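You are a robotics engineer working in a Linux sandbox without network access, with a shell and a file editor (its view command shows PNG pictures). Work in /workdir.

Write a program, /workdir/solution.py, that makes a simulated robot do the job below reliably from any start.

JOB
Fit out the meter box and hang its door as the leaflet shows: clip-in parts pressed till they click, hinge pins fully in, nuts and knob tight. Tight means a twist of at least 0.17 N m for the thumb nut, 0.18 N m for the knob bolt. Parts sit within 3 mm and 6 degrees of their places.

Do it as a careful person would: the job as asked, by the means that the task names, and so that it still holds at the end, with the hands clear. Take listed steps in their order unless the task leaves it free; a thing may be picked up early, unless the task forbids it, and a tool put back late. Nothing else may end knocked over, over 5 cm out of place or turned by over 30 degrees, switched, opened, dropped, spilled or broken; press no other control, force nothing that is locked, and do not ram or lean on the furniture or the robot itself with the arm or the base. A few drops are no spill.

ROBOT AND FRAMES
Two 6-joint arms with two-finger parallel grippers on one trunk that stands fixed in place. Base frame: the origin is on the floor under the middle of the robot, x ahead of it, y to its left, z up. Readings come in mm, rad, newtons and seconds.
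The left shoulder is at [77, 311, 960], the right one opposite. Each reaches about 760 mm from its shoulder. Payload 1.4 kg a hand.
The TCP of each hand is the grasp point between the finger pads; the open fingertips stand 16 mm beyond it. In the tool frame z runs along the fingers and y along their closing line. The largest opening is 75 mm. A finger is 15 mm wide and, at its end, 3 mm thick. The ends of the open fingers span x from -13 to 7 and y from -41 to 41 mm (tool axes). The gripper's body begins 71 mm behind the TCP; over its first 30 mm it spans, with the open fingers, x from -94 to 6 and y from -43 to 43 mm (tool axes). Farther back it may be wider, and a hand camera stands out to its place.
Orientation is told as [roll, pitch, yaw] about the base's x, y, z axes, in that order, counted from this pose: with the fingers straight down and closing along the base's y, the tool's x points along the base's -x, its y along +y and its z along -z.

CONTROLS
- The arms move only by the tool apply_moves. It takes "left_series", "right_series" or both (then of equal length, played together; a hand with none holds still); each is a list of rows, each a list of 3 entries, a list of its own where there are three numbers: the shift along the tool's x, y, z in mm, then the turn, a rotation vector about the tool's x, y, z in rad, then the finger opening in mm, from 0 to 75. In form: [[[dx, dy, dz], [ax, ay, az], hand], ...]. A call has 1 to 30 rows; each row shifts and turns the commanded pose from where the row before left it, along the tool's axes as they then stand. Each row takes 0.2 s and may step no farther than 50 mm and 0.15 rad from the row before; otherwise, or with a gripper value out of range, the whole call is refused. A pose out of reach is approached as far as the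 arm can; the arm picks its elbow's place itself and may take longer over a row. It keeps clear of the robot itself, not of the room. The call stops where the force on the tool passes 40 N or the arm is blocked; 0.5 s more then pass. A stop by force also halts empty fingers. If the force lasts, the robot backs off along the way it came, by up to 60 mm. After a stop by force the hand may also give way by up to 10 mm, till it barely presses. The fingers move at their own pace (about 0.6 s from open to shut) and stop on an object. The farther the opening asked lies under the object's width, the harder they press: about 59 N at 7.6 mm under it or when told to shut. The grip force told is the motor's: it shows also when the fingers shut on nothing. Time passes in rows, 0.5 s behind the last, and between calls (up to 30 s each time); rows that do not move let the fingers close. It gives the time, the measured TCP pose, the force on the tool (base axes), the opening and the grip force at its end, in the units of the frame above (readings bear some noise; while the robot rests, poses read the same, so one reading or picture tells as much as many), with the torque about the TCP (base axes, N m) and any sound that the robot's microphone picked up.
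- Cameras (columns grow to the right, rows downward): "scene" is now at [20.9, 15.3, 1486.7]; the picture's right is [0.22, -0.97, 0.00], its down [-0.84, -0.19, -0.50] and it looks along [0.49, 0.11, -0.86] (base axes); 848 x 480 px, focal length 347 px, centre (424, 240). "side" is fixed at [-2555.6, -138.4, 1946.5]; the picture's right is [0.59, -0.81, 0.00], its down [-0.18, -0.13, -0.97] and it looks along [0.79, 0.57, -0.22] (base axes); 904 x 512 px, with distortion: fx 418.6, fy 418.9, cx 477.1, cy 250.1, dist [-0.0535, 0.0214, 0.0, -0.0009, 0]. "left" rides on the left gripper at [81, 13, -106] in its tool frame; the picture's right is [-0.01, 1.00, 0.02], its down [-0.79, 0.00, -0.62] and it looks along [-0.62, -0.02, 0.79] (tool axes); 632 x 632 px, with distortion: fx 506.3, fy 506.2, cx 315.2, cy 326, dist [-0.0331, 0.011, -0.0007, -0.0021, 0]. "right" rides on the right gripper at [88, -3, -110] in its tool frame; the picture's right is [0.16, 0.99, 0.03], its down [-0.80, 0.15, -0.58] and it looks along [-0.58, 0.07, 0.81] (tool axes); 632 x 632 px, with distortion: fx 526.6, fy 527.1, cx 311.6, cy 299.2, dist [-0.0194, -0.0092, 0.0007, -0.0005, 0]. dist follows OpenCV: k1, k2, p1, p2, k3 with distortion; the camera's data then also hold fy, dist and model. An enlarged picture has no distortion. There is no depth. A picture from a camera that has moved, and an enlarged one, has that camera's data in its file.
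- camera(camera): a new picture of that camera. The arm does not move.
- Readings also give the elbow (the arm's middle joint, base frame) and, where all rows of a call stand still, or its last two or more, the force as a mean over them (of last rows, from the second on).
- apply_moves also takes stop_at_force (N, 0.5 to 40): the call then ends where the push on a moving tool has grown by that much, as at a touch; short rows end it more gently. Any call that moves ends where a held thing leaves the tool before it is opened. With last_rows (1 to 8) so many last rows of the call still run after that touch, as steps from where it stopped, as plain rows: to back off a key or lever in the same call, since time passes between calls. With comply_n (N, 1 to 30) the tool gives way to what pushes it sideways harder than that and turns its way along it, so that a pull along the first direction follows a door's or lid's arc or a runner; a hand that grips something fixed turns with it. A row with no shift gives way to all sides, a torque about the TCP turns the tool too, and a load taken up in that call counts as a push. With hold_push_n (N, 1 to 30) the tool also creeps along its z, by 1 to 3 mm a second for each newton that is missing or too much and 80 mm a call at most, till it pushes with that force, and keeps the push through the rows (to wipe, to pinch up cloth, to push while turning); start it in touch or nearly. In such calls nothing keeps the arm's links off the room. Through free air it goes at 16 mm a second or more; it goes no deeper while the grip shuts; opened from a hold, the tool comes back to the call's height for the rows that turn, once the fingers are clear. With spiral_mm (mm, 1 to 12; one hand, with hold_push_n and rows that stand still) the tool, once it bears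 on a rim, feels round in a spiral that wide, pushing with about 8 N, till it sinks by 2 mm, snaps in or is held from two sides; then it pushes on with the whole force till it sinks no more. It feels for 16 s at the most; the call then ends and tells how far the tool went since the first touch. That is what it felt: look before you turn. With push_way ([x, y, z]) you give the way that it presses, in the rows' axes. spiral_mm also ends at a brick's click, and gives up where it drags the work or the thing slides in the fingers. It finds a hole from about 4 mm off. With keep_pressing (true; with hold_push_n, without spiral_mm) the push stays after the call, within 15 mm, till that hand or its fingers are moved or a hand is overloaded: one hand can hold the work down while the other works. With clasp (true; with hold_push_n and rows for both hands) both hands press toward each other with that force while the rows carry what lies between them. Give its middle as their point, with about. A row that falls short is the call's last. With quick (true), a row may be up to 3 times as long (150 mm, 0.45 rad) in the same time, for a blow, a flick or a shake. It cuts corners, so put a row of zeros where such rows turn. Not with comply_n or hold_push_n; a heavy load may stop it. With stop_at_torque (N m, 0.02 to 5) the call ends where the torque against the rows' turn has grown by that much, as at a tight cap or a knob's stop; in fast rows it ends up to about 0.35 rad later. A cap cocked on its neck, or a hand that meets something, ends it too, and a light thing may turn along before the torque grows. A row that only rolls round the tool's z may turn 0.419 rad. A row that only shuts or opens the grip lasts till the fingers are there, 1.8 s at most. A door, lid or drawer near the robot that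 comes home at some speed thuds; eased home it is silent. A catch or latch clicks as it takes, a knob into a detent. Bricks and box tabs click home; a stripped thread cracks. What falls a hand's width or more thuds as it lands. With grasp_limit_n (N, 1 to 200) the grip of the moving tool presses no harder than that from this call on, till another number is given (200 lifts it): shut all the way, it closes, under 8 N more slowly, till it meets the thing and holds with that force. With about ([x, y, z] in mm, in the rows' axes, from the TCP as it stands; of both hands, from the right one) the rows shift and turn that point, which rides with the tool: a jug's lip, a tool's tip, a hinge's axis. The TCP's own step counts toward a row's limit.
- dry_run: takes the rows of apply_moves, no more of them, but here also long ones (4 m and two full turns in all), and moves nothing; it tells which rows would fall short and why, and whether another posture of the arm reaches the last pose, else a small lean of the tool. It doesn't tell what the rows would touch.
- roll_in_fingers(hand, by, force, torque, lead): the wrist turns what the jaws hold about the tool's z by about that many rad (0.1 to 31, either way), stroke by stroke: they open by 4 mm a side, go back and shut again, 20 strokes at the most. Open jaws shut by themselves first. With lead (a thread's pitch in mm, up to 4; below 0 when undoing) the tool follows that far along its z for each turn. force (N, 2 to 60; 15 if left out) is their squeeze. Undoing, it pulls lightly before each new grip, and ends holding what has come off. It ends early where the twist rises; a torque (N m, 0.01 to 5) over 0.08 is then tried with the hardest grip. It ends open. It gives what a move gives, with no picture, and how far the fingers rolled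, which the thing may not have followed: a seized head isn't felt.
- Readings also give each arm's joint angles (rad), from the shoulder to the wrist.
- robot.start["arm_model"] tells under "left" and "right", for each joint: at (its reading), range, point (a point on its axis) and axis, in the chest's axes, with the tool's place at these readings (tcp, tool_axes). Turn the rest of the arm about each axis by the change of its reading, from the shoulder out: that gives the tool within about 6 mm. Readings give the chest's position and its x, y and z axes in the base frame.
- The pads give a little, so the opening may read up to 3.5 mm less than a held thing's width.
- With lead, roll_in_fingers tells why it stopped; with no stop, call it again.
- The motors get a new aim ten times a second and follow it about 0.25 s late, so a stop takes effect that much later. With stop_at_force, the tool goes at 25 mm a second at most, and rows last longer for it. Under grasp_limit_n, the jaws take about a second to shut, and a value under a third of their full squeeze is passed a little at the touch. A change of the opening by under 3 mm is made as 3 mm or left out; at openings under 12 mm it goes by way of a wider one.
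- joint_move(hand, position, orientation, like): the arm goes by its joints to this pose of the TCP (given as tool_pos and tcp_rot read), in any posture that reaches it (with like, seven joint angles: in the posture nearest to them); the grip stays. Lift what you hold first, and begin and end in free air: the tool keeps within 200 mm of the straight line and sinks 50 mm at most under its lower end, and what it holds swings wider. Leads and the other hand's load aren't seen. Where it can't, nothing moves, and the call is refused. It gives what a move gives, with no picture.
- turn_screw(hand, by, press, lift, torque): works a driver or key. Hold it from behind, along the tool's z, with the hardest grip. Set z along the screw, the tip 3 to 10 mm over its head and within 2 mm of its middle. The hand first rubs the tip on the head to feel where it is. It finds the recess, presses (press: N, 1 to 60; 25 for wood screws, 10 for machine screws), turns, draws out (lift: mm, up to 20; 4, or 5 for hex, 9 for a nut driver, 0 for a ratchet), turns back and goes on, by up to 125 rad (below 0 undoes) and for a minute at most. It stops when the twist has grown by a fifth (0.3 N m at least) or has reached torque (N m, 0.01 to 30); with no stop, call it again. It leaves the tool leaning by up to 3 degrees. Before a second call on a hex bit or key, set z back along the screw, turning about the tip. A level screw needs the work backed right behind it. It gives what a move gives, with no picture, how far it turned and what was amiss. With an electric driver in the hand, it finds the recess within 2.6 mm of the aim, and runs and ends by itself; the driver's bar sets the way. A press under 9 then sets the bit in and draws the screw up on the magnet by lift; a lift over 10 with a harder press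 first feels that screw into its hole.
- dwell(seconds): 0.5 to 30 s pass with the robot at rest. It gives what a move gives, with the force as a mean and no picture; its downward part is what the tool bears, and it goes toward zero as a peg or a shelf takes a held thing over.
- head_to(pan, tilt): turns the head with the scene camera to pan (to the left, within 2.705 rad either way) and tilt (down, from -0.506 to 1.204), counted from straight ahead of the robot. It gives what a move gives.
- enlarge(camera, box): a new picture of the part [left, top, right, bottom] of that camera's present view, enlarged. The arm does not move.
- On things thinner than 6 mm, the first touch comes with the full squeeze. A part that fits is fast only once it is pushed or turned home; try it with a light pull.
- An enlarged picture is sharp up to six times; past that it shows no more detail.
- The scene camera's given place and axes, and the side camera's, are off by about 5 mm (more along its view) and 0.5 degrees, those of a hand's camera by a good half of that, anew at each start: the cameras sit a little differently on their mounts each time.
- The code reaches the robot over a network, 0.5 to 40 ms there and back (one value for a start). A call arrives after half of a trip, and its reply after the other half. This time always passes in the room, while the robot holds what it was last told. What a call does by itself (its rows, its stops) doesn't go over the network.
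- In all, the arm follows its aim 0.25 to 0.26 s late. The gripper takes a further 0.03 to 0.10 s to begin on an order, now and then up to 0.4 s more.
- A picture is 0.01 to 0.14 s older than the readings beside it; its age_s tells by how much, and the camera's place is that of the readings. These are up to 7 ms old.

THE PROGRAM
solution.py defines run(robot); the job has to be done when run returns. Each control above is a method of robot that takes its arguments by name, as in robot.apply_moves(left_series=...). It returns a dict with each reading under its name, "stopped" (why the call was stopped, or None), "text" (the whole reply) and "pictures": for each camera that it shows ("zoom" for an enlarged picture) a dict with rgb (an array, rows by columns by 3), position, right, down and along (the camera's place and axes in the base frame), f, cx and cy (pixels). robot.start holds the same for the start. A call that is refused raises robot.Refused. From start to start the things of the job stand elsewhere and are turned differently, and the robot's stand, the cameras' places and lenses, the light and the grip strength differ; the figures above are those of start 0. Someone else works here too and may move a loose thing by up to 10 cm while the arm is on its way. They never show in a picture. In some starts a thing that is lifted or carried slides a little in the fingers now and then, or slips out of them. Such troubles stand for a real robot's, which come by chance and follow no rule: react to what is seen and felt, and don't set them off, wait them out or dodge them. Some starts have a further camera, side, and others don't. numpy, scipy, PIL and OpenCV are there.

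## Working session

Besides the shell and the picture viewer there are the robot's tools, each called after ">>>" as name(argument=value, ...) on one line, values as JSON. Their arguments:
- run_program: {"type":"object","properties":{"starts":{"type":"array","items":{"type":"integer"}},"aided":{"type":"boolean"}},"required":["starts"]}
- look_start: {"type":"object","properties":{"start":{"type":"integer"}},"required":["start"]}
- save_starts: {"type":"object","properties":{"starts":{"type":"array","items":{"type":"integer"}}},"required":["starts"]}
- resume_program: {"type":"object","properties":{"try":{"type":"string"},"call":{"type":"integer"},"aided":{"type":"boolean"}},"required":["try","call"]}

Start 0 reads:
clock: 0.0
left_tool_pos: [265.5, 457.5, 992.5]
left_tcp_rot: [0.016, 0.0, 0.003]
left_wrist_force: [0.9, -0.2, 0.4]
left_wrist_torque: [0.0, 0.03, 0.01]
left_gripper_width: 75.0
left_grip_force: 0.1
left_joint angles: [-0.557, 0.08, 0.0, 1.693, 1.36, 1.583, -0.552]
left_elbow: [94.9, 322.0, 1223.0]
right_tool_pos: [292.5, -161.8, 1029.0]
right_tcp_rot: [0.016, -0.008, -0.003]
right_wrist_force: [0.3, -0.3, -0.1]
right_wrist_torque: [-0.02, 0.02, 0.03]
right_gripper_width: 75.0
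right_grip_force: 0.0
right_joint angles: [0.457, 0.145, 0.0, 1.475, 1.508, 1.56, 0.461]
right_elbow: [111.9, -274.0, 1221.0]
chest position: [0.1, 0.1, 960.0]
chest axes: [[1.0, 0.0, 0.0], [0.0, 1.0, 0.0], [0.0, 0.0, 1.0]]
head pan, tilt: [0.225, 1.044]
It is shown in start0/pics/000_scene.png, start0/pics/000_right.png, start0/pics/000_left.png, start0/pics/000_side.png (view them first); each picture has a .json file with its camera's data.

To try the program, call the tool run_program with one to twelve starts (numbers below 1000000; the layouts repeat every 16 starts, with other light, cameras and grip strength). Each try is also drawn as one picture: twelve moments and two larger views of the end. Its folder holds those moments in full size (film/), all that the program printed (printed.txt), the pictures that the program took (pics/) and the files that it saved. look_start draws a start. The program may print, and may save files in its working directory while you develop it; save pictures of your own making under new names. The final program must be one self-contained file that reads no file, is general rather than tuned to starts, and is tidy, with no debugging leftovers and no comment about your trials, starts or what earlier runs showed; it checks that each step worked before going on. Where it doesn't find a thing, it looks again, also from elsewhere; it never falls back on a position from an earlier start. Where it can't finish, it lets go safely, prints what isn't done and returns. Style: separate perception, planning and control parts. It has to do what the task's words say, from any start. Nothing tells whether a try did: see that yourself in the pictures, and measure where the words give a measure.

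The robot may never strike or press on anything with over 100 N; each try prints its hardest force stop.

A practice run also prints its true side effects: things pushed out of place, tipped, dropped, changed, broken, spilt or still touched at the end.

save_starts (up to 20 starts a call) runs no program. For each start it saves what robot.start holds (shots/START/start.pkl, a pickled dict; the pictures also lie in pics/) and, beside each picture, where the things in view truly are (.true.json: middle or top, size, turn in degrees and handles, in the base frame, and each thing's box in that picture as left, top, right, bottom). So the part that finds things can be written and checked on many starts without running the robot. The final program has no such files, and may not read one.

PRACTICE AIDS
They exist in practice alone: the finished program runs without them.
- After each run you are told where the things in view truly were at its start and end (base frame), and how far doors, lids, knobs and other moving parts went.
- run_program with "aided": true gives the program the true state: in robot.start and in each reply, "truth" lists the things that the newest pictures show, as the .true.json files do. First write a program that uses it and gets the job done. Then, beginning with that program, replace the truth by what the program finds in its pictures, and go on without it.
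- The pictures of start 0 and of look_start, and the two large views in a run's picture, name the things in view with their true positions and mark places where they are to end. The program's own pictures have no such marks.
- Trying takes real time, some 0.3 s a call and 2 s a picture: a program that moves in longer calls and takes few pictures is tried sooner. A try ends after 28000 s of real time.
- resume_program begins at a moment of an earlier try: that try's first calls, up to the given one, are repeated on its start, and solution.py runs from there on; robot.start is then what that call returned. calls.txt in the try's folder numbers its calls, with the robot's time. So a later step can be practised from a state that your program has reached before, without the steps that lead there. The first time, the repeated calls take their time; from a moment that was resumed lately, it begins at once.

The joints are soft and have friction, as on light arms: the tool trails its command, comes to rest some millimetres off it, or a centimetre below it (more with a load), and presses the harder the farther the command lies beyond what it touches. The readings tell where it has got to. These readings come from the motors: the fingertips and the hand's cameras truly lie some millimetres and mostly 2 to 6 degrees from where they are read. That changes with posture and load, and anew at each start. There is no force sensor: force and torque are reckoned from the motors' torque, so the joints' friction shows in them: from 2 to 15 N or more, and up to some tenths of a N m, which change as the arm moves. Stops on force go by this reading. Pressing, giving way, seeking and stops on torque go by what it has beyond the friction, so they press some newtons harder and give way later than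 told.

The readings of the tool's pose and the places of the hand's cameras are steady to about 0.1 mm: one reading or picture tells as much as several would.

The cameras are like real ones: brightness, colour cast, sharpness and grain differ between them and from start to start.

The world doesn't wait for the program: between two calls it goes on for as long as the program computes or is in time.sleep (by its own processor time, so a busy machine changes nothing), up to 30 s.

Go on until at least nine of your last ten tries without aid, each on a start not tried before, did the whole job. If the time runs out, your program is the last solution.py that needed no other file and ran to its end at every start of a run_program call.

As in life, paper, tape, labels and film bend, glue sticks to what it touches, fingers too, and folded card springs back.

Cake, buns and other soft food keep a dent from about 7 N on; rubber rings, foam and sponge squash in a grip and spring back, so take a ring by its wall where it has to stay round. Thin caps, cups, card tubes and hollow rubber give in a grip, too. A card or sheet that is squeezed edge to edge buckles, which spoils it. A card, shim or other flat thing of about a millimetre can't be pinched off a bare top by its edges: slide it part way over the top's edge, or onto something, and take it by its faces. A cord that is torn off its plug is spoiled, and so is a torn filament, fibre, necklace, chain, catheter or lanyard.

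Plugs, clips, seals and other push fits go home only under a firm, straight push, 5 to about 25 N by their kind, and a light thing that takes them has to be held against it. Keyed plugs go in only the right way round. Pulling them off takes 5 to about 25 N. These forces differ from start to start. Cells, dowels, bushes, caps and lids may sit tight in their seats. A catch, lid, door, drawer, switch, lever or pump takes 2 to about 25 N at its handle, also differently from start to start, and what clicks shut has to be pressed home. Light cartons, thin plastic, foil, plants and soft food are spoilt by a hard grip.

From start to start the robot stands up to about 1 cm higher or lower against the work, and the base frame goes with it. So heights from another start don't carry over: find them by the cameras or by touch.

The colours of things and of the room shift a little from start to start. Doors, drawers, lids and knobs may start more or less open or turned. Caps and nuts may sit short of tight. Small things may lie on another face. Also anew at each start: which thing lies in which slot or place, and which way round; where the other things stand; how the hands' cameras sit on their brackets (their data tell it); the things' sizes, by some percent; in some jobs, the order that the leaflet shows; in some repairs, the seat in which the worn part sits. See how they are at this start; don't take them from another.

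```bash
cd /workdir && ls -laR . | head -50 && cat start0/pics/*.json
```

```text
.:
total 16
drwxr-xr-x  4 agent agent 4096 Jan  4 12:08 .
drwxr-xr-x 22 root  root  4096 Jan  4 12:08 ..
drwxr-xr-x  2 agent agent 4096 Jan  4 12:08 pics
drwxr-xr-x  3 agent agent 4096 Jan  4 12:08 start0

./pics:
total 8
drwxr-xr-x 2 agent agent 4096 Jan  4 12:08 .
drwxr-xr-x 4 agent agent 4096 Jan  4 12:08 ..

./start0:
total 12
drwxr-xr-x 3 agent agent 4096 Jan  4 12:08 .
drwxr-xr-x 4 agent agent 4096 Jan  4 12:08 ..
drwxr-xr-x 2 agent agent 4096 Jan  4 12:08 pics

./start0/pics:
total 2188
drwxr-xr-x 2 agent agent   4096 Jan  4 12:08 .
drwxr-xr-x 3 agent agent   4096 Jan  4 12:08 ..
-rw-r--r-- 1 agent agent    272 Jan  1  1970 000_left.json
-rw-r--r-- 1 agent agent 431655 Jan  1  1970 000_left.png
-rw-r--r-- 1 agent agent    275 Jan  1  1970 000_right.json
-rw-r--r-- 1 agent agent 529764 Jan  1  1970 000_right.png
-rw-r--r-- 1 agent agent    192 Jan  1  1970 000_scene.json
-rw-r--r-- 1 agent agent 606519 Jan  1  1970 000_scene.png
-rw-r--r-- 1 agent agent    274 Jan  1  1970 000_side.json
-rw-r--r-- 1 agent agent 638556 Jan  1  1970 000_side.png
{"position": [184.6, 468.0, 1099.2], "right": [0.0083, 1.0, -0.0056], "down": [0.7877, -0.003, 0.616], "along": [0.6159, -0.0096, -0.7877], "f": 506.3, "cx": 315.2, "cy": 326.0, "fy": 506.2, "dist": [-0.0331, 0.011, -0.0007, -0.0021, 0], "model": "radial", "age_s": 0.126}{"position": [203.3, -166.7, 1138.6], "right": [-0.157, 0.9874, -0.0211], "down": [0.7953, 0.1391, 0.59], "along": [0.5855, 0.0758, -0.8072], "f": 526.6, "cx": 311.6, "cy": 299.2, "fy": 527.1, "dist": [-0.0194, -0.0092, 0.0007, -0.0005, 0], "model": "radial", "age_s": 0.132}{"position": [20.9, 15.3, 1486.7], "right": [0.2225, -0.9749, 0.0], "down": [-0.8429, -0.1923, -0.5026],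 "along": [0.49, 0.1118, -0.8645], "f": 346.8, "cx": 424.0, "cy": 240.0, "age_s": 0.125}{"position": [-2555.6, -138.4, 1946.5], "right": [0.5852, -0.8109, 0.0], "down": [-0.1819, -0.1313, -0.9745], "along": [0.7902, 0.5703, -0.2244], "f": 418.6, "cx": 477.1, "cy": 250.1, "fy": 418.9, "dist": [-0.0535, 0.0214, 0.0, -0.0009, 0], "model": "radial", "age_s": 0.13}
```

View /workdir/start0/pics/000_scene.png

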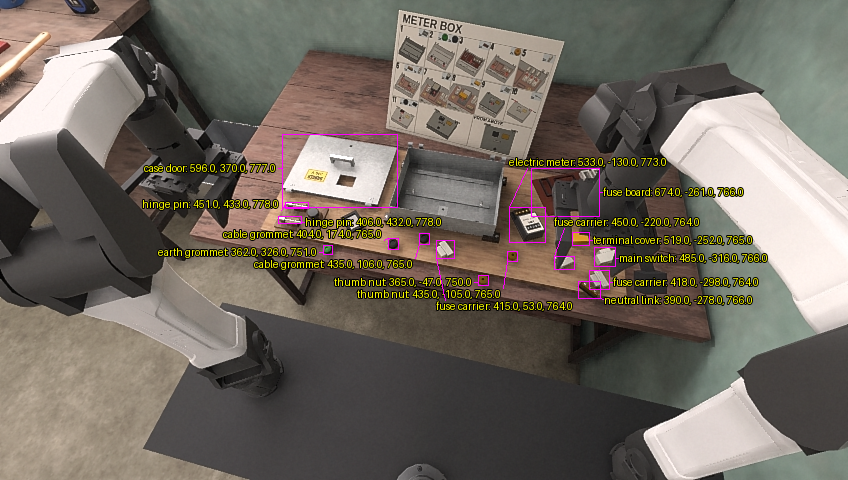

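View /workdir/start0/pics/000_right.png

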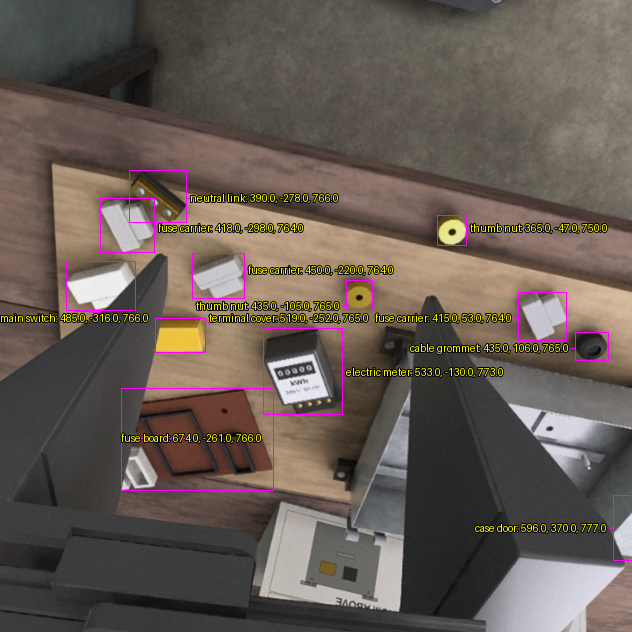

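View /workdir/start0/pics/000_left.png

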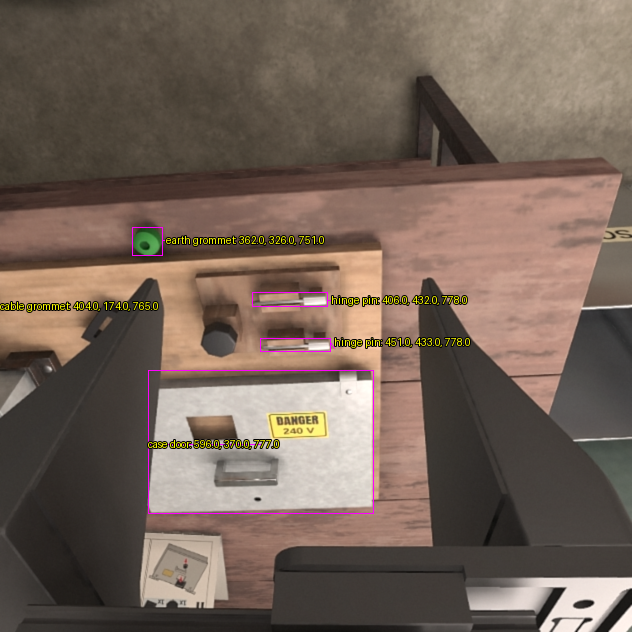

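View /workdir/start0/pics/000_side.png

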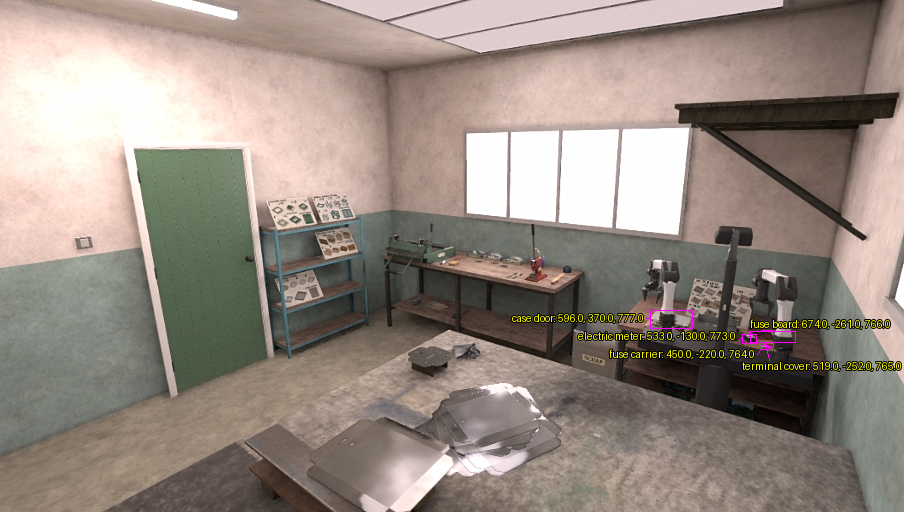

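```bash
cd /workdir && nproc && free -g && python3 -c "import sys,cv2,scipy,numpy;print(sys.version,cv2.__version__,scipy.__version__,numpy.__version__)"; pip list 2>/dev/null | head -50; which gcc g++ cc
cat > solution.py <<'EOF'
def run(robot):
    print({k:v for k,v in robot.start.items() if k!='pictures'})
    for box in ([380,0,570,160],[385,20,475,90],[470,25,560,100],[385,60,475,135],[455,75,550,155],[390,135,520,250],[275,125,405,245],[500,160,630,300]):
        r=robot.enlarge(camera='scene',box=box)
        print(r['text'])
        print({k:(v if k!='rgb' else v.shape) for k,v in r['pictures']['zoom'].items()})
EOF
```

```text
2
               total        used        free      shared  buff/cache   available
Mem:               3           0           3           0           0           3
Swap:              0           0           0
3.13.15 (main, Aug  5 2026, 12:25:43) [GCC 15.3.0] 4.12.0 1.16.1 2.3.5which: no gcc in (/usr/local/sbin:/usr/local/bin:/usr/sbin:/usr/bin:/sbin:/bin)
which: no g++ in (/usr/local/sbin:/usr/local/bin:/usr/sbin:/usr/bin:/sbin:/bin)
which: no cc in (/usr/local/sbin:/usr/local/bin:/usr/sbin:/usr/bin:/sbin:/bin)
```

>>> run_program(starts=[0], aided=true)

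```text
start 0: the program ran to its end; ended at 0 s after 8 calls; force stops 0; side effects: none; picture: runs/001_start0/film.png
truly, at the start (base frame, mm): fuse board middle [674.0, -261.0, 766.0], turned -65.0 degrees; case door middle [596.0, 370.0, 777.0], turned 91.0 degrees; hinge pin middle [406.0, 432.0, 778.0], turned 88.0 degrees; hinge pin middle [451.0, 433.0, 778.0], turned 88.0 degrees; cable grommet middle [404.0, 174.0, 765.0], turned 21.0 degrees; cable grommet middle [435.0, 106.0, 765.0], turned -2.0 degrees; earth grommet middle [362.0, 326.0, 751.0], turned 11.0 degrees; thumb nut middle [435.0, -105.0, 765.0], turned -48.0 degrees; thumb nut middle [365.0, -47.0, 750.0], turned -156.0 degrees; fuse carrier middle [415.0, 53.0, 764.0], turned 134.0 degrees; fuse carrier middle [418.0, -298.0, 764.0], turned 118.0 degrees; fuse carrier middle [450.0, -220.0, 764.0], turned 36.0 degrees; neutral link middle [390.0, -278.0, 766.0], turned 59.0 degrees; main switch middle [485.0, -316.0, 766.0], turned -151.0 degrees; electric meter middle [533.0, -130.0, 773.0], turned 119.0 degrees; terminal cover middle [519.0, -252.0, 765.0], turned -75.0 degrees
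truly, at the end (base frame, mm): fuse board middle [674.0, -261.0, 766.0], turned -65.0 degrees; case door middle [596.0, 370.0, 777.0], turned 91.0 degrees; hinge pin middle [406.0, 432.0, 778.0], turned 88.0 degrees; hinge pin middle [451.0, 433.0, 778.0], turned 88.0 degrees; cable grommet middle [404.0, 174.0, 765.0], turned 21.0 degrees; cable grommet middle [435.0, 106.0, 765.0], turned -2.0 degrees; earth grommet middle [362.0, 326.0, 751.0], turned 11.0 degrees; thumb nut middle [435.0, -105.0, 765.0], turned -48.0 degrees; thumb nut middle [365.0, -47.0, 750.0], turned -156.0 degrees; fuse carrier middle [415.0, 53.0, 764.0], turned 134.0 degrees; fuse carrier middle [418.0, -298.0, 764.0], turned 118.0 degrees; fuse carrier middle [450.0, -220.0, 764.0], turned 36.0 degrees; neutral link middle [390.0, -278.0, 766.0], turned 59.0 degrees; main switch middle [485.0, -316.0, 766.0], turned -151.0 degrees; electric meter middle [533.0, -130.0, 773.0], turned 119.0 degrees; terminal cover middle [519.0, -252.0, 765.0], turned -75.0 degrees
.0031, -0.0086], [0.003, 0.9999, 0.0161], [0.0086, 0.0161, -0.9998]]}}}
3.00 times; it has an f, cx and cy of its own
{'position': array([  20.9,   15.3, 1486.7]), 'right': array([ 0.2225, -0.9749,  0.    ]), 'down': array([-0.8429, -0.1923, -0.5026]), 'along': array([ 0.49  ,  0.1118, -0.8645]), 'f': 1040.3, 'cx': 271.0, 'cy': 720.0, 'age_s': 0.128, 'rgb': (480, 848, 3)}
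6.86 times; it has an f, cx and cy of its own
{'position': array([  20.9,   15.3, 1486.7]), 'right': array([ 0.2225, -0.9749,  0.    ]), 'down': array([-0.8429, -0.1923, -0.5026]), 'along': array([ 0.49  ,  0.1118, -0.8645]), 'f': 2377.7, 'cx': 382.9, 'cy': 1508.6, 'age_s': 0.115, 'rgb': (480, 848, 3)}
6.40 times; it has an f, cx and cy of its own
{'position': array([  20.9,   15.3, 1486.7]), 'right': array([ 0.2225, -0.9749,  0.    ]), 'down': array([-0.8429, -0.1923, -0.5026]), 'along': array([ 0.49  ,  0.1118, -0.8645]), 'f': 2219.2, 'cx': -158.4, 'cy': 1376.0, 'age_s': 0.125, 'rgb': (480, 848, 3)}
6.40 times; it has an f, cx and cy of its own
{'position': array([  20.9,   15.3, 1486.7]), 'right': array([ 0.2225, -0.9749,  0.    ]), 'down': array([-0.8429, -0.1923, -0.5026]), 'along': array([ 0.49  ,  0.1118, -0.8645]), 'f': 2219.2, 'cx': 385.6, 'cy': 1152.0, 'age_s': 0.122, 'rgb': (480, 848, 3)}
6.00 times; it has an f, cx and cy of its own
{'position': array([  20.9,   15.3, 1486.7]), 'right': array([ 0.2225, -0.9749,  0.    ]), 'down': array([-0.8429, -0.1923, -0.5026]), 'along': array([ 0.49  ,  0.1118, -0.8645]), 'f': 2080.5, 'cx': -47.0, 'cy': 990.0, 'age_s': 0.108, 'rgb': (480, 848, 3)}
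4.17 times; it has an f, cx and cy of its own
{'position': array([  20.9,   15.3, 1486.7]), 'right': array([ 0.2225, -0.9749,  0.    ]), 'down': array([-0.8429, -0.1923, -0.5026]), 'along': array([ 0.49  ,  0.1118, -0.8645]), 'f': 1447.3, 'cx': 294.6, 'cy': 438.3, 'age_s': 0.128, 'rgb': (480, 848, 3)}
4.00 times; it has an f, cx and cy of its own
{'position': array([  20.9,   15.3, 1486.7]), 'right': array([ 0.2225, -0.9749,  0.    ]), 'down': array([-0.8429, -0.1923, -0.5026]), 'along': array([ 0.49  ,  0.1118, -0.8645]), 'f': 1387.0, 'cx': 760.0, 'cy': 460.0, 'age_s': 0.115, 'rgb': (480, 848, 3)}
3.43 times; it has an f, cx and cy of its own
{'position': array([  20.9,   15.3, 1486.7]), 'right': array([ 0.2225, -0.9749,  0.    ]), 'down': array([-0.8429, -0.1923, -0.5026]), 'along': array([ 0.49  ,  0.1118, -0.8645]), 'f': 1188.9, 'cx': -59.4, 'cy': 274.3, 'age_s': 0.112, 'rgb': (480, 848, 3)}
```

>>> save_starts(starts=[0,1,2,3,4,5,6,7,8,9,10,11,12,13,14,15])

```text
shots/0: start.pkl, pics/000_scene.true.json, pics/000_right.true.json, pics/000_left.true.json, pics/000_side.true.json
shots/1: start.pkl, pics/000_scene.true.json, pics/000_right.true.json, pics/000_left.true.json
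shots/2: start.pkl, pics/000_scene.true.json, pics/000_right.true.json, pics/000_left.true.json, pics/000_side.true.json
shots/3: start.pkl, pics/000_scene.true.json, pics/000_right.true.json, pics/000_left.true.json, pics/000_side.true.json
shots/4: start.pkl, pics/000_scene.true.json, pics/000_right.true.json, pics/000_left.true.json
shots/5: start.pkl, pics/000_scene.true.json, pics/000_right.true.json, pics/000_left.true.json, pics/000_side.true.json
shots/6: start.pkl, pics/000_scene.true.json, pics/000_right.true.json, pics/000_left.true.json, pics/000_side.true.json
shots/7: start.pkl, pics/000_scene.true.json, pics/000_right.true.json, pics/000_left.true.json
shots/8: start.pkl, pics/000_scene.true.json, pics/000_right.true.json, pics/000_left.true.json
shots/9: start.pkl, pics/000_scene.true.json, pics/000_right.true.json, pics/000_left.true.json, pics/000_side.true.json
shots/10: start.pkl, pics/000_scene.true.json, pics/000_right.true.json, pics/000_left.true.json
shots/11: start.pkl, pics/000_scene.true.json, pics/000_right.true.json, pics/000_left.true.json, pics/000_side.true.json
shots/12: start.pkl, pics/000_scene.true.json, pics/000_right.true.json, pics/000_left.true.json, pics/000_side.true.json
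shots/13: start.pkl, pics/000_scene.true.json, pics/000_right.true.json, pics/000_left.true.json, pics/000_side.true.json
shots/14: start.pkl, pics/000_scene.true.json, pics/000_right.true.json, pics/000_left.true.json
shots/15: start.pkl, pics/000_scene.true.json, pics/000_right.true.json, pics/000_left.true.json, pics/000_side.true.json
```

```bash
cd /workdir && ls -R runs/001_start0 && cat runs/001_start0/printed.txt | head -c 9000; cat runs/001_start0/calls.txt; cat shots/0/pics/000_scene.true.json
```

```text
runs/001_start0:
calls.txt
film
film.png
pics
printed.txt
solution.py

runs/001_start0/film:
00_0s.png
01_0s.png
02_0s.png
03_0s.png
04_0s.png
05_0s.png
06_0s.png
07_0s.png
08_0s.png
09_0s.png
10_0s.png
11_0s.png

runs/001_start0/pics:
000_left.json
000_left.png
000_right.json
000_right.png
000_scene.json
000_scene.png
000_side.json
000_side.png
001_zoom.json
001_zoom.png
002_zoom.json
002_zoom.png
003_zoom.json
003_zoom.png
004_zoom.json
004_zoom.png
005_zoom.json
005_zoom.png
006_zoom.json
006_zoom.png
007_zoom.json
007_zoom.png
008_zoom.json
008_zoom.png
{'stopped': None, 'text': 'clock: 0.0\nleft_tool_pos: [265.5, 457.5, 992.5]\nleft_tcp_rot: [0.016, 0.0, 0.003]\nleft_wrist_force: [0.9, -0.2, 0.4]\nleft_wrist_torque: [0.0, 0.03, 0.01]\nleft_gripper_width: 75.0\nleft_grip_force: 0.1\nleft_joint angles: [-0.557, 0.08, 0.0, 1.693, 1.36, 1.583, -0.552]\nleft_elbow: [94.9, 322.0, 1223.0]\nright_tool_pos: [292.5, -161.8, 1029.0]\nright_tcp_rot: [0.016, -0.008, -0.003]\nright_wrist_force: [0.3, -0.3, -0.1]\nright_wrist_torque: [-0.02, 0.02, 0.03]\nright_gripper_width: 75.0\nright_grip_force: 0.0\nright_joint angles: [0.457, 0.145, 0.0, 1.475, 1.508, 1.56, 0.461]\nright_elbow: [111.9, -274.0, 1221.0]\nchest position: [0.1, 0.1, 960.0]\nchest axes: [[1.0, 0.0, 0.0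], [0.0, 1.0, 0.0], [0.0, 0.0, 1.0]]\nhead pan, tilt: [0.225, 1.044]', 'clock': 0.0, 'left_tool_pos': [265.5, 457.5, 992.5], 'left_tcp_rot': [0.016, 0.0, 0.003], 'left_wrist_force': [0.9, -0.2, 0.4], 'left_wrist_torque': [0.0, 0.03, 0.01], 'left_gripper_width': 75.0, 'left_grip_force': 0.1, 'left_joint angles': [-0.557, 0.08, 0.0, 1.693, 1.36, 1.583, -0.552], 'left_elbow': [94.9, 322.0, 1223.0], 'right_tool_pos': [292.5, -161.8, 1029.0], 'right_tcp_rot': [0.016, -0.008, -0.003], 'right_wrist_force': [0.3, -0.3, -0.1], 'right_wrist_torque': [-0.02, 0.02, 0.03], 'right_gripper_width': 75.0, 'right_grip_force': 0.0, 'right_joint angles': [0.457, 0.145, 0.0, 1.475, 1.508, 1.56, 0.461], 'right_elbow': [111.9, -274.0, 1221.0], 'chest position': [0.1, 0.1, 960.0], 'chest axes': [[1.0, 0.0, 0.0], [0.0, 1.0, 0.0], [0.0, 0.0, 1.0]], 'head pan, tilt': [0.225, 1.044], 'truth': [{'name': 'fuse board', 'centre': [674.0, -261.0, 766.0], 'size': [227.0, 116.0, 18.0], 'yaw': -65.0, 'tilt': 0, 'foot_top_z': [757.0, 775.0]}, {'name': 'case door', 'centre': [596.0, 370.0, 777.0], 'size': [256.0, 210.0, 40.0], 'yaw': 91.0, 'tilt': 0, 'foot_top_z': [757.0, 797.0]}, {'name': 'hinge pin', 'centre': [406.0, 432.0, 778.0], 'size': [10.0, 10.0, 58.0], 'yaw': 88.0, 'tilt': 90, 'foot_top_z': [773.0, 783.0]}, {'name': 'hinge pin', 'centre': [451.0, 433.0, 778.0], 'size': [10.0, 10.0, 58.0], 'yaw': 88.0, 'tilt': 90, 'foot_top_z': [773.0, 783.0]}, {'name': 'cable grommet', 'centre': [404.0, 174.0, 765.0], 'size': [25.0, 24.0, 16.0], 'yaw': 21.0, 'tilt': 0, 'foot_top_z': [757.0, 773.0]}, {'name': 'cable grommet', 'centre': [435.0, 106.0, 765.0], 'size': [25.0, 24.0, 16.0], 'yaw': -2.0, 'tilt': 0, 'foot_top_z': [757.0, 773.0]}, {'name': 'earth grommet', 'centre': [362.0, 326.0, 751.0], 'size': [20.0, 20.0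, 16.0], 'yaw': 11.0, 'tilt': 0, 'foot_top_z': [743.0, 759.0]}, {'name': 'thumb nut', 'centre': [435.0, -105.0, 765.0], 'size': [22.0, 22.0, 15.0], 'yaw': -48.0, 'tilt': 0, 'foot_top_z': [757.0, 772.0]}, {'name': 'thumb nut', 'centre': [365.0, -47.0, 750.0], 'size': [22.0, 22.0, 15.0], 'yaw': -156.0, 'tilt': 0, 'foot_top_z': [743.0, 758.0]}, {'name': 'fuse carrier', 'centre': [415.0, 53.0, 764.0], 'size': [13.0, 40.0, 29.0], 'yaw': 134.0, 'tilt': 90, 'foot_top_z': [757.0, 770.0]}, {'name': 'fuse carrier', 'centre': [418.0, -298.0, 764.0], 'size': [13.0, 40.0, 29.0], 'yaw': 118.0, 'tilt': 90, 'foot_top_z': [757.0, 770.0]}, {'name': 'fuse carrier', 'centre': [450.0, -220.0, 764.0], 'size': [13.0, 40.0, 29.0], 'yaw': 36.0, 'tilt': 90, 'foot_top_z': [757.0, 770.0]}, {'name': 'neutral link', 'centre': [390.0, -278.0, 766.0], 'size': [42.0, 15.0, 18.0], 'yaw': 59.0, 'tilt': 0, 'foot_top_z': [757.0, 775.0]}, {'name': 'main switch', 'centre': [485.0, -316.0, 766.0], 'size': [17.0, 51.0, 37.0], 'yaw': -151.0, 'tilt': 90, 'foot_top_z': [757.0, 774.0]}, {'name': 'electric meter', 'centre': [533.0, -130.0, 773.0], 'size': [49.0, 87.0, 32.0], 'yaw': 119.0, 'tilt': 0, 'foot_top_z': [757.0, 789.0]}, {'name': 'terminal cover', 'centre': [519.0, -252.0, 765.0], 'size': [46.0, 27.0, 15.0], 'yaw': -75.0, 'tilt': 0, 'foot_top_z': [757.0, 772.0]}], 'arm_model': {'left': {'at': [-0.55606, 0.08011, 0.0, 1.69297, 1.36031, 1.58371, -0.55187], 'range': [[-2.58309, 3.01942], [-1.53589, 2.05949], [0.0, 0.0], [0.03491, 3.05433], [-1.53589, 1.53589], [0.03491, 3.10669], [-2.05949, 2.05949]], 'point': [[60.0, 300.0, -40.9], [77.0, 310.5, 0.0], [77.0, 310.5, 0.0], [95.0, 321.7, 263.2], [309.0, 454.8, 272.7], [343.1, 475.9, 199.0], [309.5, 455.6, 163.4]], 'axis': [[0.0, 0.0, -1.0], [-0.5279, 0.8493, 0.0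], [0.0, 0.0, 0.0], [-0.5279, 0.8493, 0.0], [-0.5279, 0.8493, 0.0], [0.8493, 0.5279, 0.0082], [-0.0001, -0.0154, 0.9999]], 'slides': [False, False, False, False, False, False, False], 'tcp': [265.6, 457.5, 32.4], 'tool_axes': [[-1.0, -0.0042, -0.0002], [-0.0042, 0.9999, 0.0154], [0.0001, 0.0154, -0.9999]]}, 'right': {'at': [0.45728, 0.14399, 0.0, 1.47428, 1.50849, 1.56015, 0.46042], 'range': [[-2.58309, 3.01942], [-1.53589, 2.05949], [0.0, 0.0], [0.03491, 3.05433], [-1.53589, 1.53589], [0.03491, 3.10669], [-2.05949, 2.05949]], 'point': [[60.0, -300.0, -40.9], [77.9, -291.1, 0.0], [77.9, -291.1, 0.0], [111.9, -274.4, 261.3], [334.1, -165.1, 309.6], [370.5, -147.2, 236.2], [335.4, -164.1, 200.3]], 'axis': [[0.0, 0.0, 1.0], [-0.4415, 0.8973, 0.0], [0.0, 0.0, 0.0], [-0.4415, 0.8973, 0.0], [-0.4415, 0.8973, 0.0], [-0.8972, -0.4414, -0.0149], [0.0086, 0.0161, -0.9998]], 'slides': [False, False, False, False, False, False, False], 'tcp': [292.5, -161.8, 68.9], 'tool_axes': [[-1.0, 0.0031, -0.0086], [0.003, 0.9999, 0.0161], [0.0086, 0.0161, -0.9998]]}}}
3.00 times; it has an f, cx and cy of its own
{'position': array([  20.9,   15.3, 1486.7]), 'right': array([ 0.2225, -0.9749,  0.    ]), 'down': array([-0.8429, -0.1923, -0.5026]), 'along': array([ 0.49  ,  0.1118, -0.8645]), 'f': 1040.3, 'cx': 271.0, 'cy': 720.0, 'age_s': 0.128, 'rgb': (480, 848, 3)}
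6.86 times; it has an f, cx and cy of its own
{'position': array([  20.9,   15.3, 1486.7]), 'right': array([ 0.2225, -0.9749,  0.    ]), 'down': array([-0.8429, -0.1923, -0.5026]), 'along': array([ 0.49  ,  0.1118, -0.8645]), 'f': 2377.7, 'cx': 382.9, 'cy': 1508.6, 'age_s': 0.115, 'rgb': (480, 848, 3)}
6.40 times; it has an f, cx and cy of its own
{'position': array([  20.9,   15.3, 1486.7]), 'right': array([ 0.2225, -0.9749,  0.    ]), 'down': array([-0.8429, -0.1923, -0.5026]), 'along': array([ 0.49  ,  0.1118, -0.8645]), 'f': 2219.2, 'cx': -158.4, 'cy': 1376.0, 'age_s': 0.125, 'rgb': (480, 848, 3)}
6.40 times; it has an f, cx and cy of its own
{'position': array([  20.9,   15.3, 1486.7]), 'right': array([ 0.2225, -0.9749,  0.    ]), 'down': array([-0.8429, -0.1923, -0.5026]), 'along': array([ 0.49  ,  0.1118, -0.8645]), 'f': 2219.2, 'cx': 385.6, 'cy': 1152.0, 'age_s': 0.122, 'rgb': (480, 848, 3)}
6.00 times; it has an f, cx and cy of its own
{'position': array([  20.9,   15.3, 1486.7]), 'right': array([ 0.2225, -0.9749,  0.    ]), 'down': array([-0.8429, -0.1923, -0.5026]), 'along': array([ 0.49  ,  0.1118, -0.8645]), 'f': 2080.5, 'cx': -47.0, 'cy': 990.0, 'age_s': 0.108, 'rgb': (480, 848, 3)}
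4.17 times; it has an f, cx and cy of its own
{'position': array([  20.9,   15.3, 1486.7]), 'right': array([ 0.2225, -0.9749,  0.    ]), 'down': array([-0.8429, -0.1923, -0.5026]), 'along': array([ 0.49  ,  0.1118, -0.8645]), 'f': 1447.3, 'cx': 294.6, 'cy': 438.3, 'age_s': 0.128, 'rgb': (480, 848, 3)}
4.00 times; it has an f, cx and cy of its own
{'position': array([  20.9,   15.3, 1486.7]), 'right': array([ 0.2225, -0.9749,  0.    ]), 'down': array([-0.8429, -0.1923, -0.5026]), 'along': array([ 0.49  ,  0.1118, -0.8645]), 'f': 1387.0, 'cx': 760.0, 'cy': 460.0, 'age_s': 0.115, 'rgb': (480, 848, 3)}
3.43 times; it has an f, cx and cy of its own
{'position': array([  20.9,   15.3, 1486.7]), 'right': array([ 0.2225, -0.9749,  0.    ]), 'down': array([-0.8429, -0.1923, -0.5026]), 'along': array([ 0.49  ,  0.1118, -0.8645]), 'f': 1188.9, 'cx': -59.4, 'cy': 274.3, 'age_s': 0.112, 'rgb': (480, 848, 3)}
1 0.1 s enlarge
2 0.1 s enlarge
3 0.1 s enlarge
4 0.1 s enlarge
5 0.1 s enlarge
6 0.2 s enlarge
7 0.2 s enlarge
8 0.2 s enlarge
{"time_s": 0.0, "things": [{"name": "fuse board", "centre": [674.0, -261.0, 766.0], "size": [227.0, 116.0, 18.0], "yaw": -65.0, "tilt": 0, "foot_top_z": [757.0, 775.0], "box": [531, 168, 599, 216]}, {"name": "case door", "centre": [596.0, 370.0, 777.0], "size": [256.0, 210.0, 40.0], "yaw": 91.0, "tilt": 0, "foot_top_z": [757.0, 797.0], "box": [282, 134, 397, 207]}, {"name": "hinge pin", "centre": [406.0, 432.0, 778.0], "size": [10.0, 10.0, 58.0], "yaw": 88.0, "tilt": 90, "foot_top_z": [773.0, 783.0], "box": [278, 216, 301, 223]}, {"name": "hinge pin", "centre": [451.0, 433.0, 778.0], "size": [10.0, 10.0, 58.0], "yaw": 88.0, "tilt": 90, "foot_top_z": [773.0, 783.0], "box": [285, 202, 308, 208]}, {"name": "cable grommet", "centre": [404.0, 174.0, 765.0], "size":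 [25.0, 24.0, 16.0], "yaw": 21.0, "tilt": 0, "foot_top_z": [757.0, 773.0], "box": [388, 238, 398, 249]}, {"name": "cable grommet", "centre": [435.0, 106.0, 765.0], "size": [25.0, 24.0, 16.0], "yaw": -2.0, "tilt": 0, "foot_top_z": [757.0, 773.0], "box": [419, 233, 429, 244]}, {"name": "earth grommet", "centre": [362.0, 326.0, 751.0], "size": [20.0, 20.0, 16.0], "yaw": 11.0, "tilt": 0, "foot_top_z": [743.0, 759.0], "box": [323, 245, 332, 254]}, {"name": "thumb nut", "centre": [435.0, -105.0, 765.0], "size": [22.0, 22.0, 15.0], "yaw": -48.0, "tilt": 0, "foot_top_z": [757.0, 772.0], "box": [507, 251, 517, 261]}, {"name": "thumb nut", "centre": [365.0, -47.0, 750.0], "size": [22.0, 22.0, 15.0], "yaw": -156.0, "tilt": 0, "foot_top_z": [743.0, 758.0], "box": [478, 275, 488, 285]}, {"name": "fuse carrier", "centre": [415.0, 53.0, 764.0], "size": [13.0, 40.0, 29.0], "yaw": 134.0, "tilt": 90, "foot_top_z": [757.0, 770.0], "box": [436, 240, 454, 258]}, {"name": "fuse carrier", "centre": [418.0, -298.0, 764.0], "size": [13.0, 40.0, 29.0], "yaw": 118.0, "tilt": 90, "foot_top_z": [757.0, 770.0], "box": [589, 270, 609, 289]}, {"name": "fuse carrier", "centre": [450.0, -220.0, 764.0], "size": [13.0, 40.0, 29.0], "yaw": 36.0, "tilt": 90, "foot_top_z": [757.0, 770.0], "box": [554, 256, 574, 269]}, {"name": "neutral link", "centre": [390.0, -278.0, 766.0], "size": [42.0, 15.0, 18.0], "yaw": 59.0, "tilt": 0, "foot_top_z": [757.0, 775.0], "box": [578, 281, 600, 298]}, {"name": "main switch", "centre": [485.0, -316.0, 766.0], "size": [17.0, 51.0, 37.0], "yaw": -151.0, "tilt": 90, "foot_top_z": [757.0, 774.0], "box": [594, 247, 615, 266]}, {"name": "electric meter", "centre": [533.0, -130.0, 773.0], "size": [49.0, 87.0, 32.0], "yaw": 119.0, "tilt": 0, "foot_top_z": [757.0, 789.0], "box": [509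, 207, 545, 242]}, {"name": "terminal cover", "centre": [519.0, -252.0, 765.0], "size": [46.0, 27.0, 15.0], "yaw": -75.0, "tilt": 0, "foot_top_z": [757.0, 772.0], "box": [572, 232, 589, 245]}]}
```

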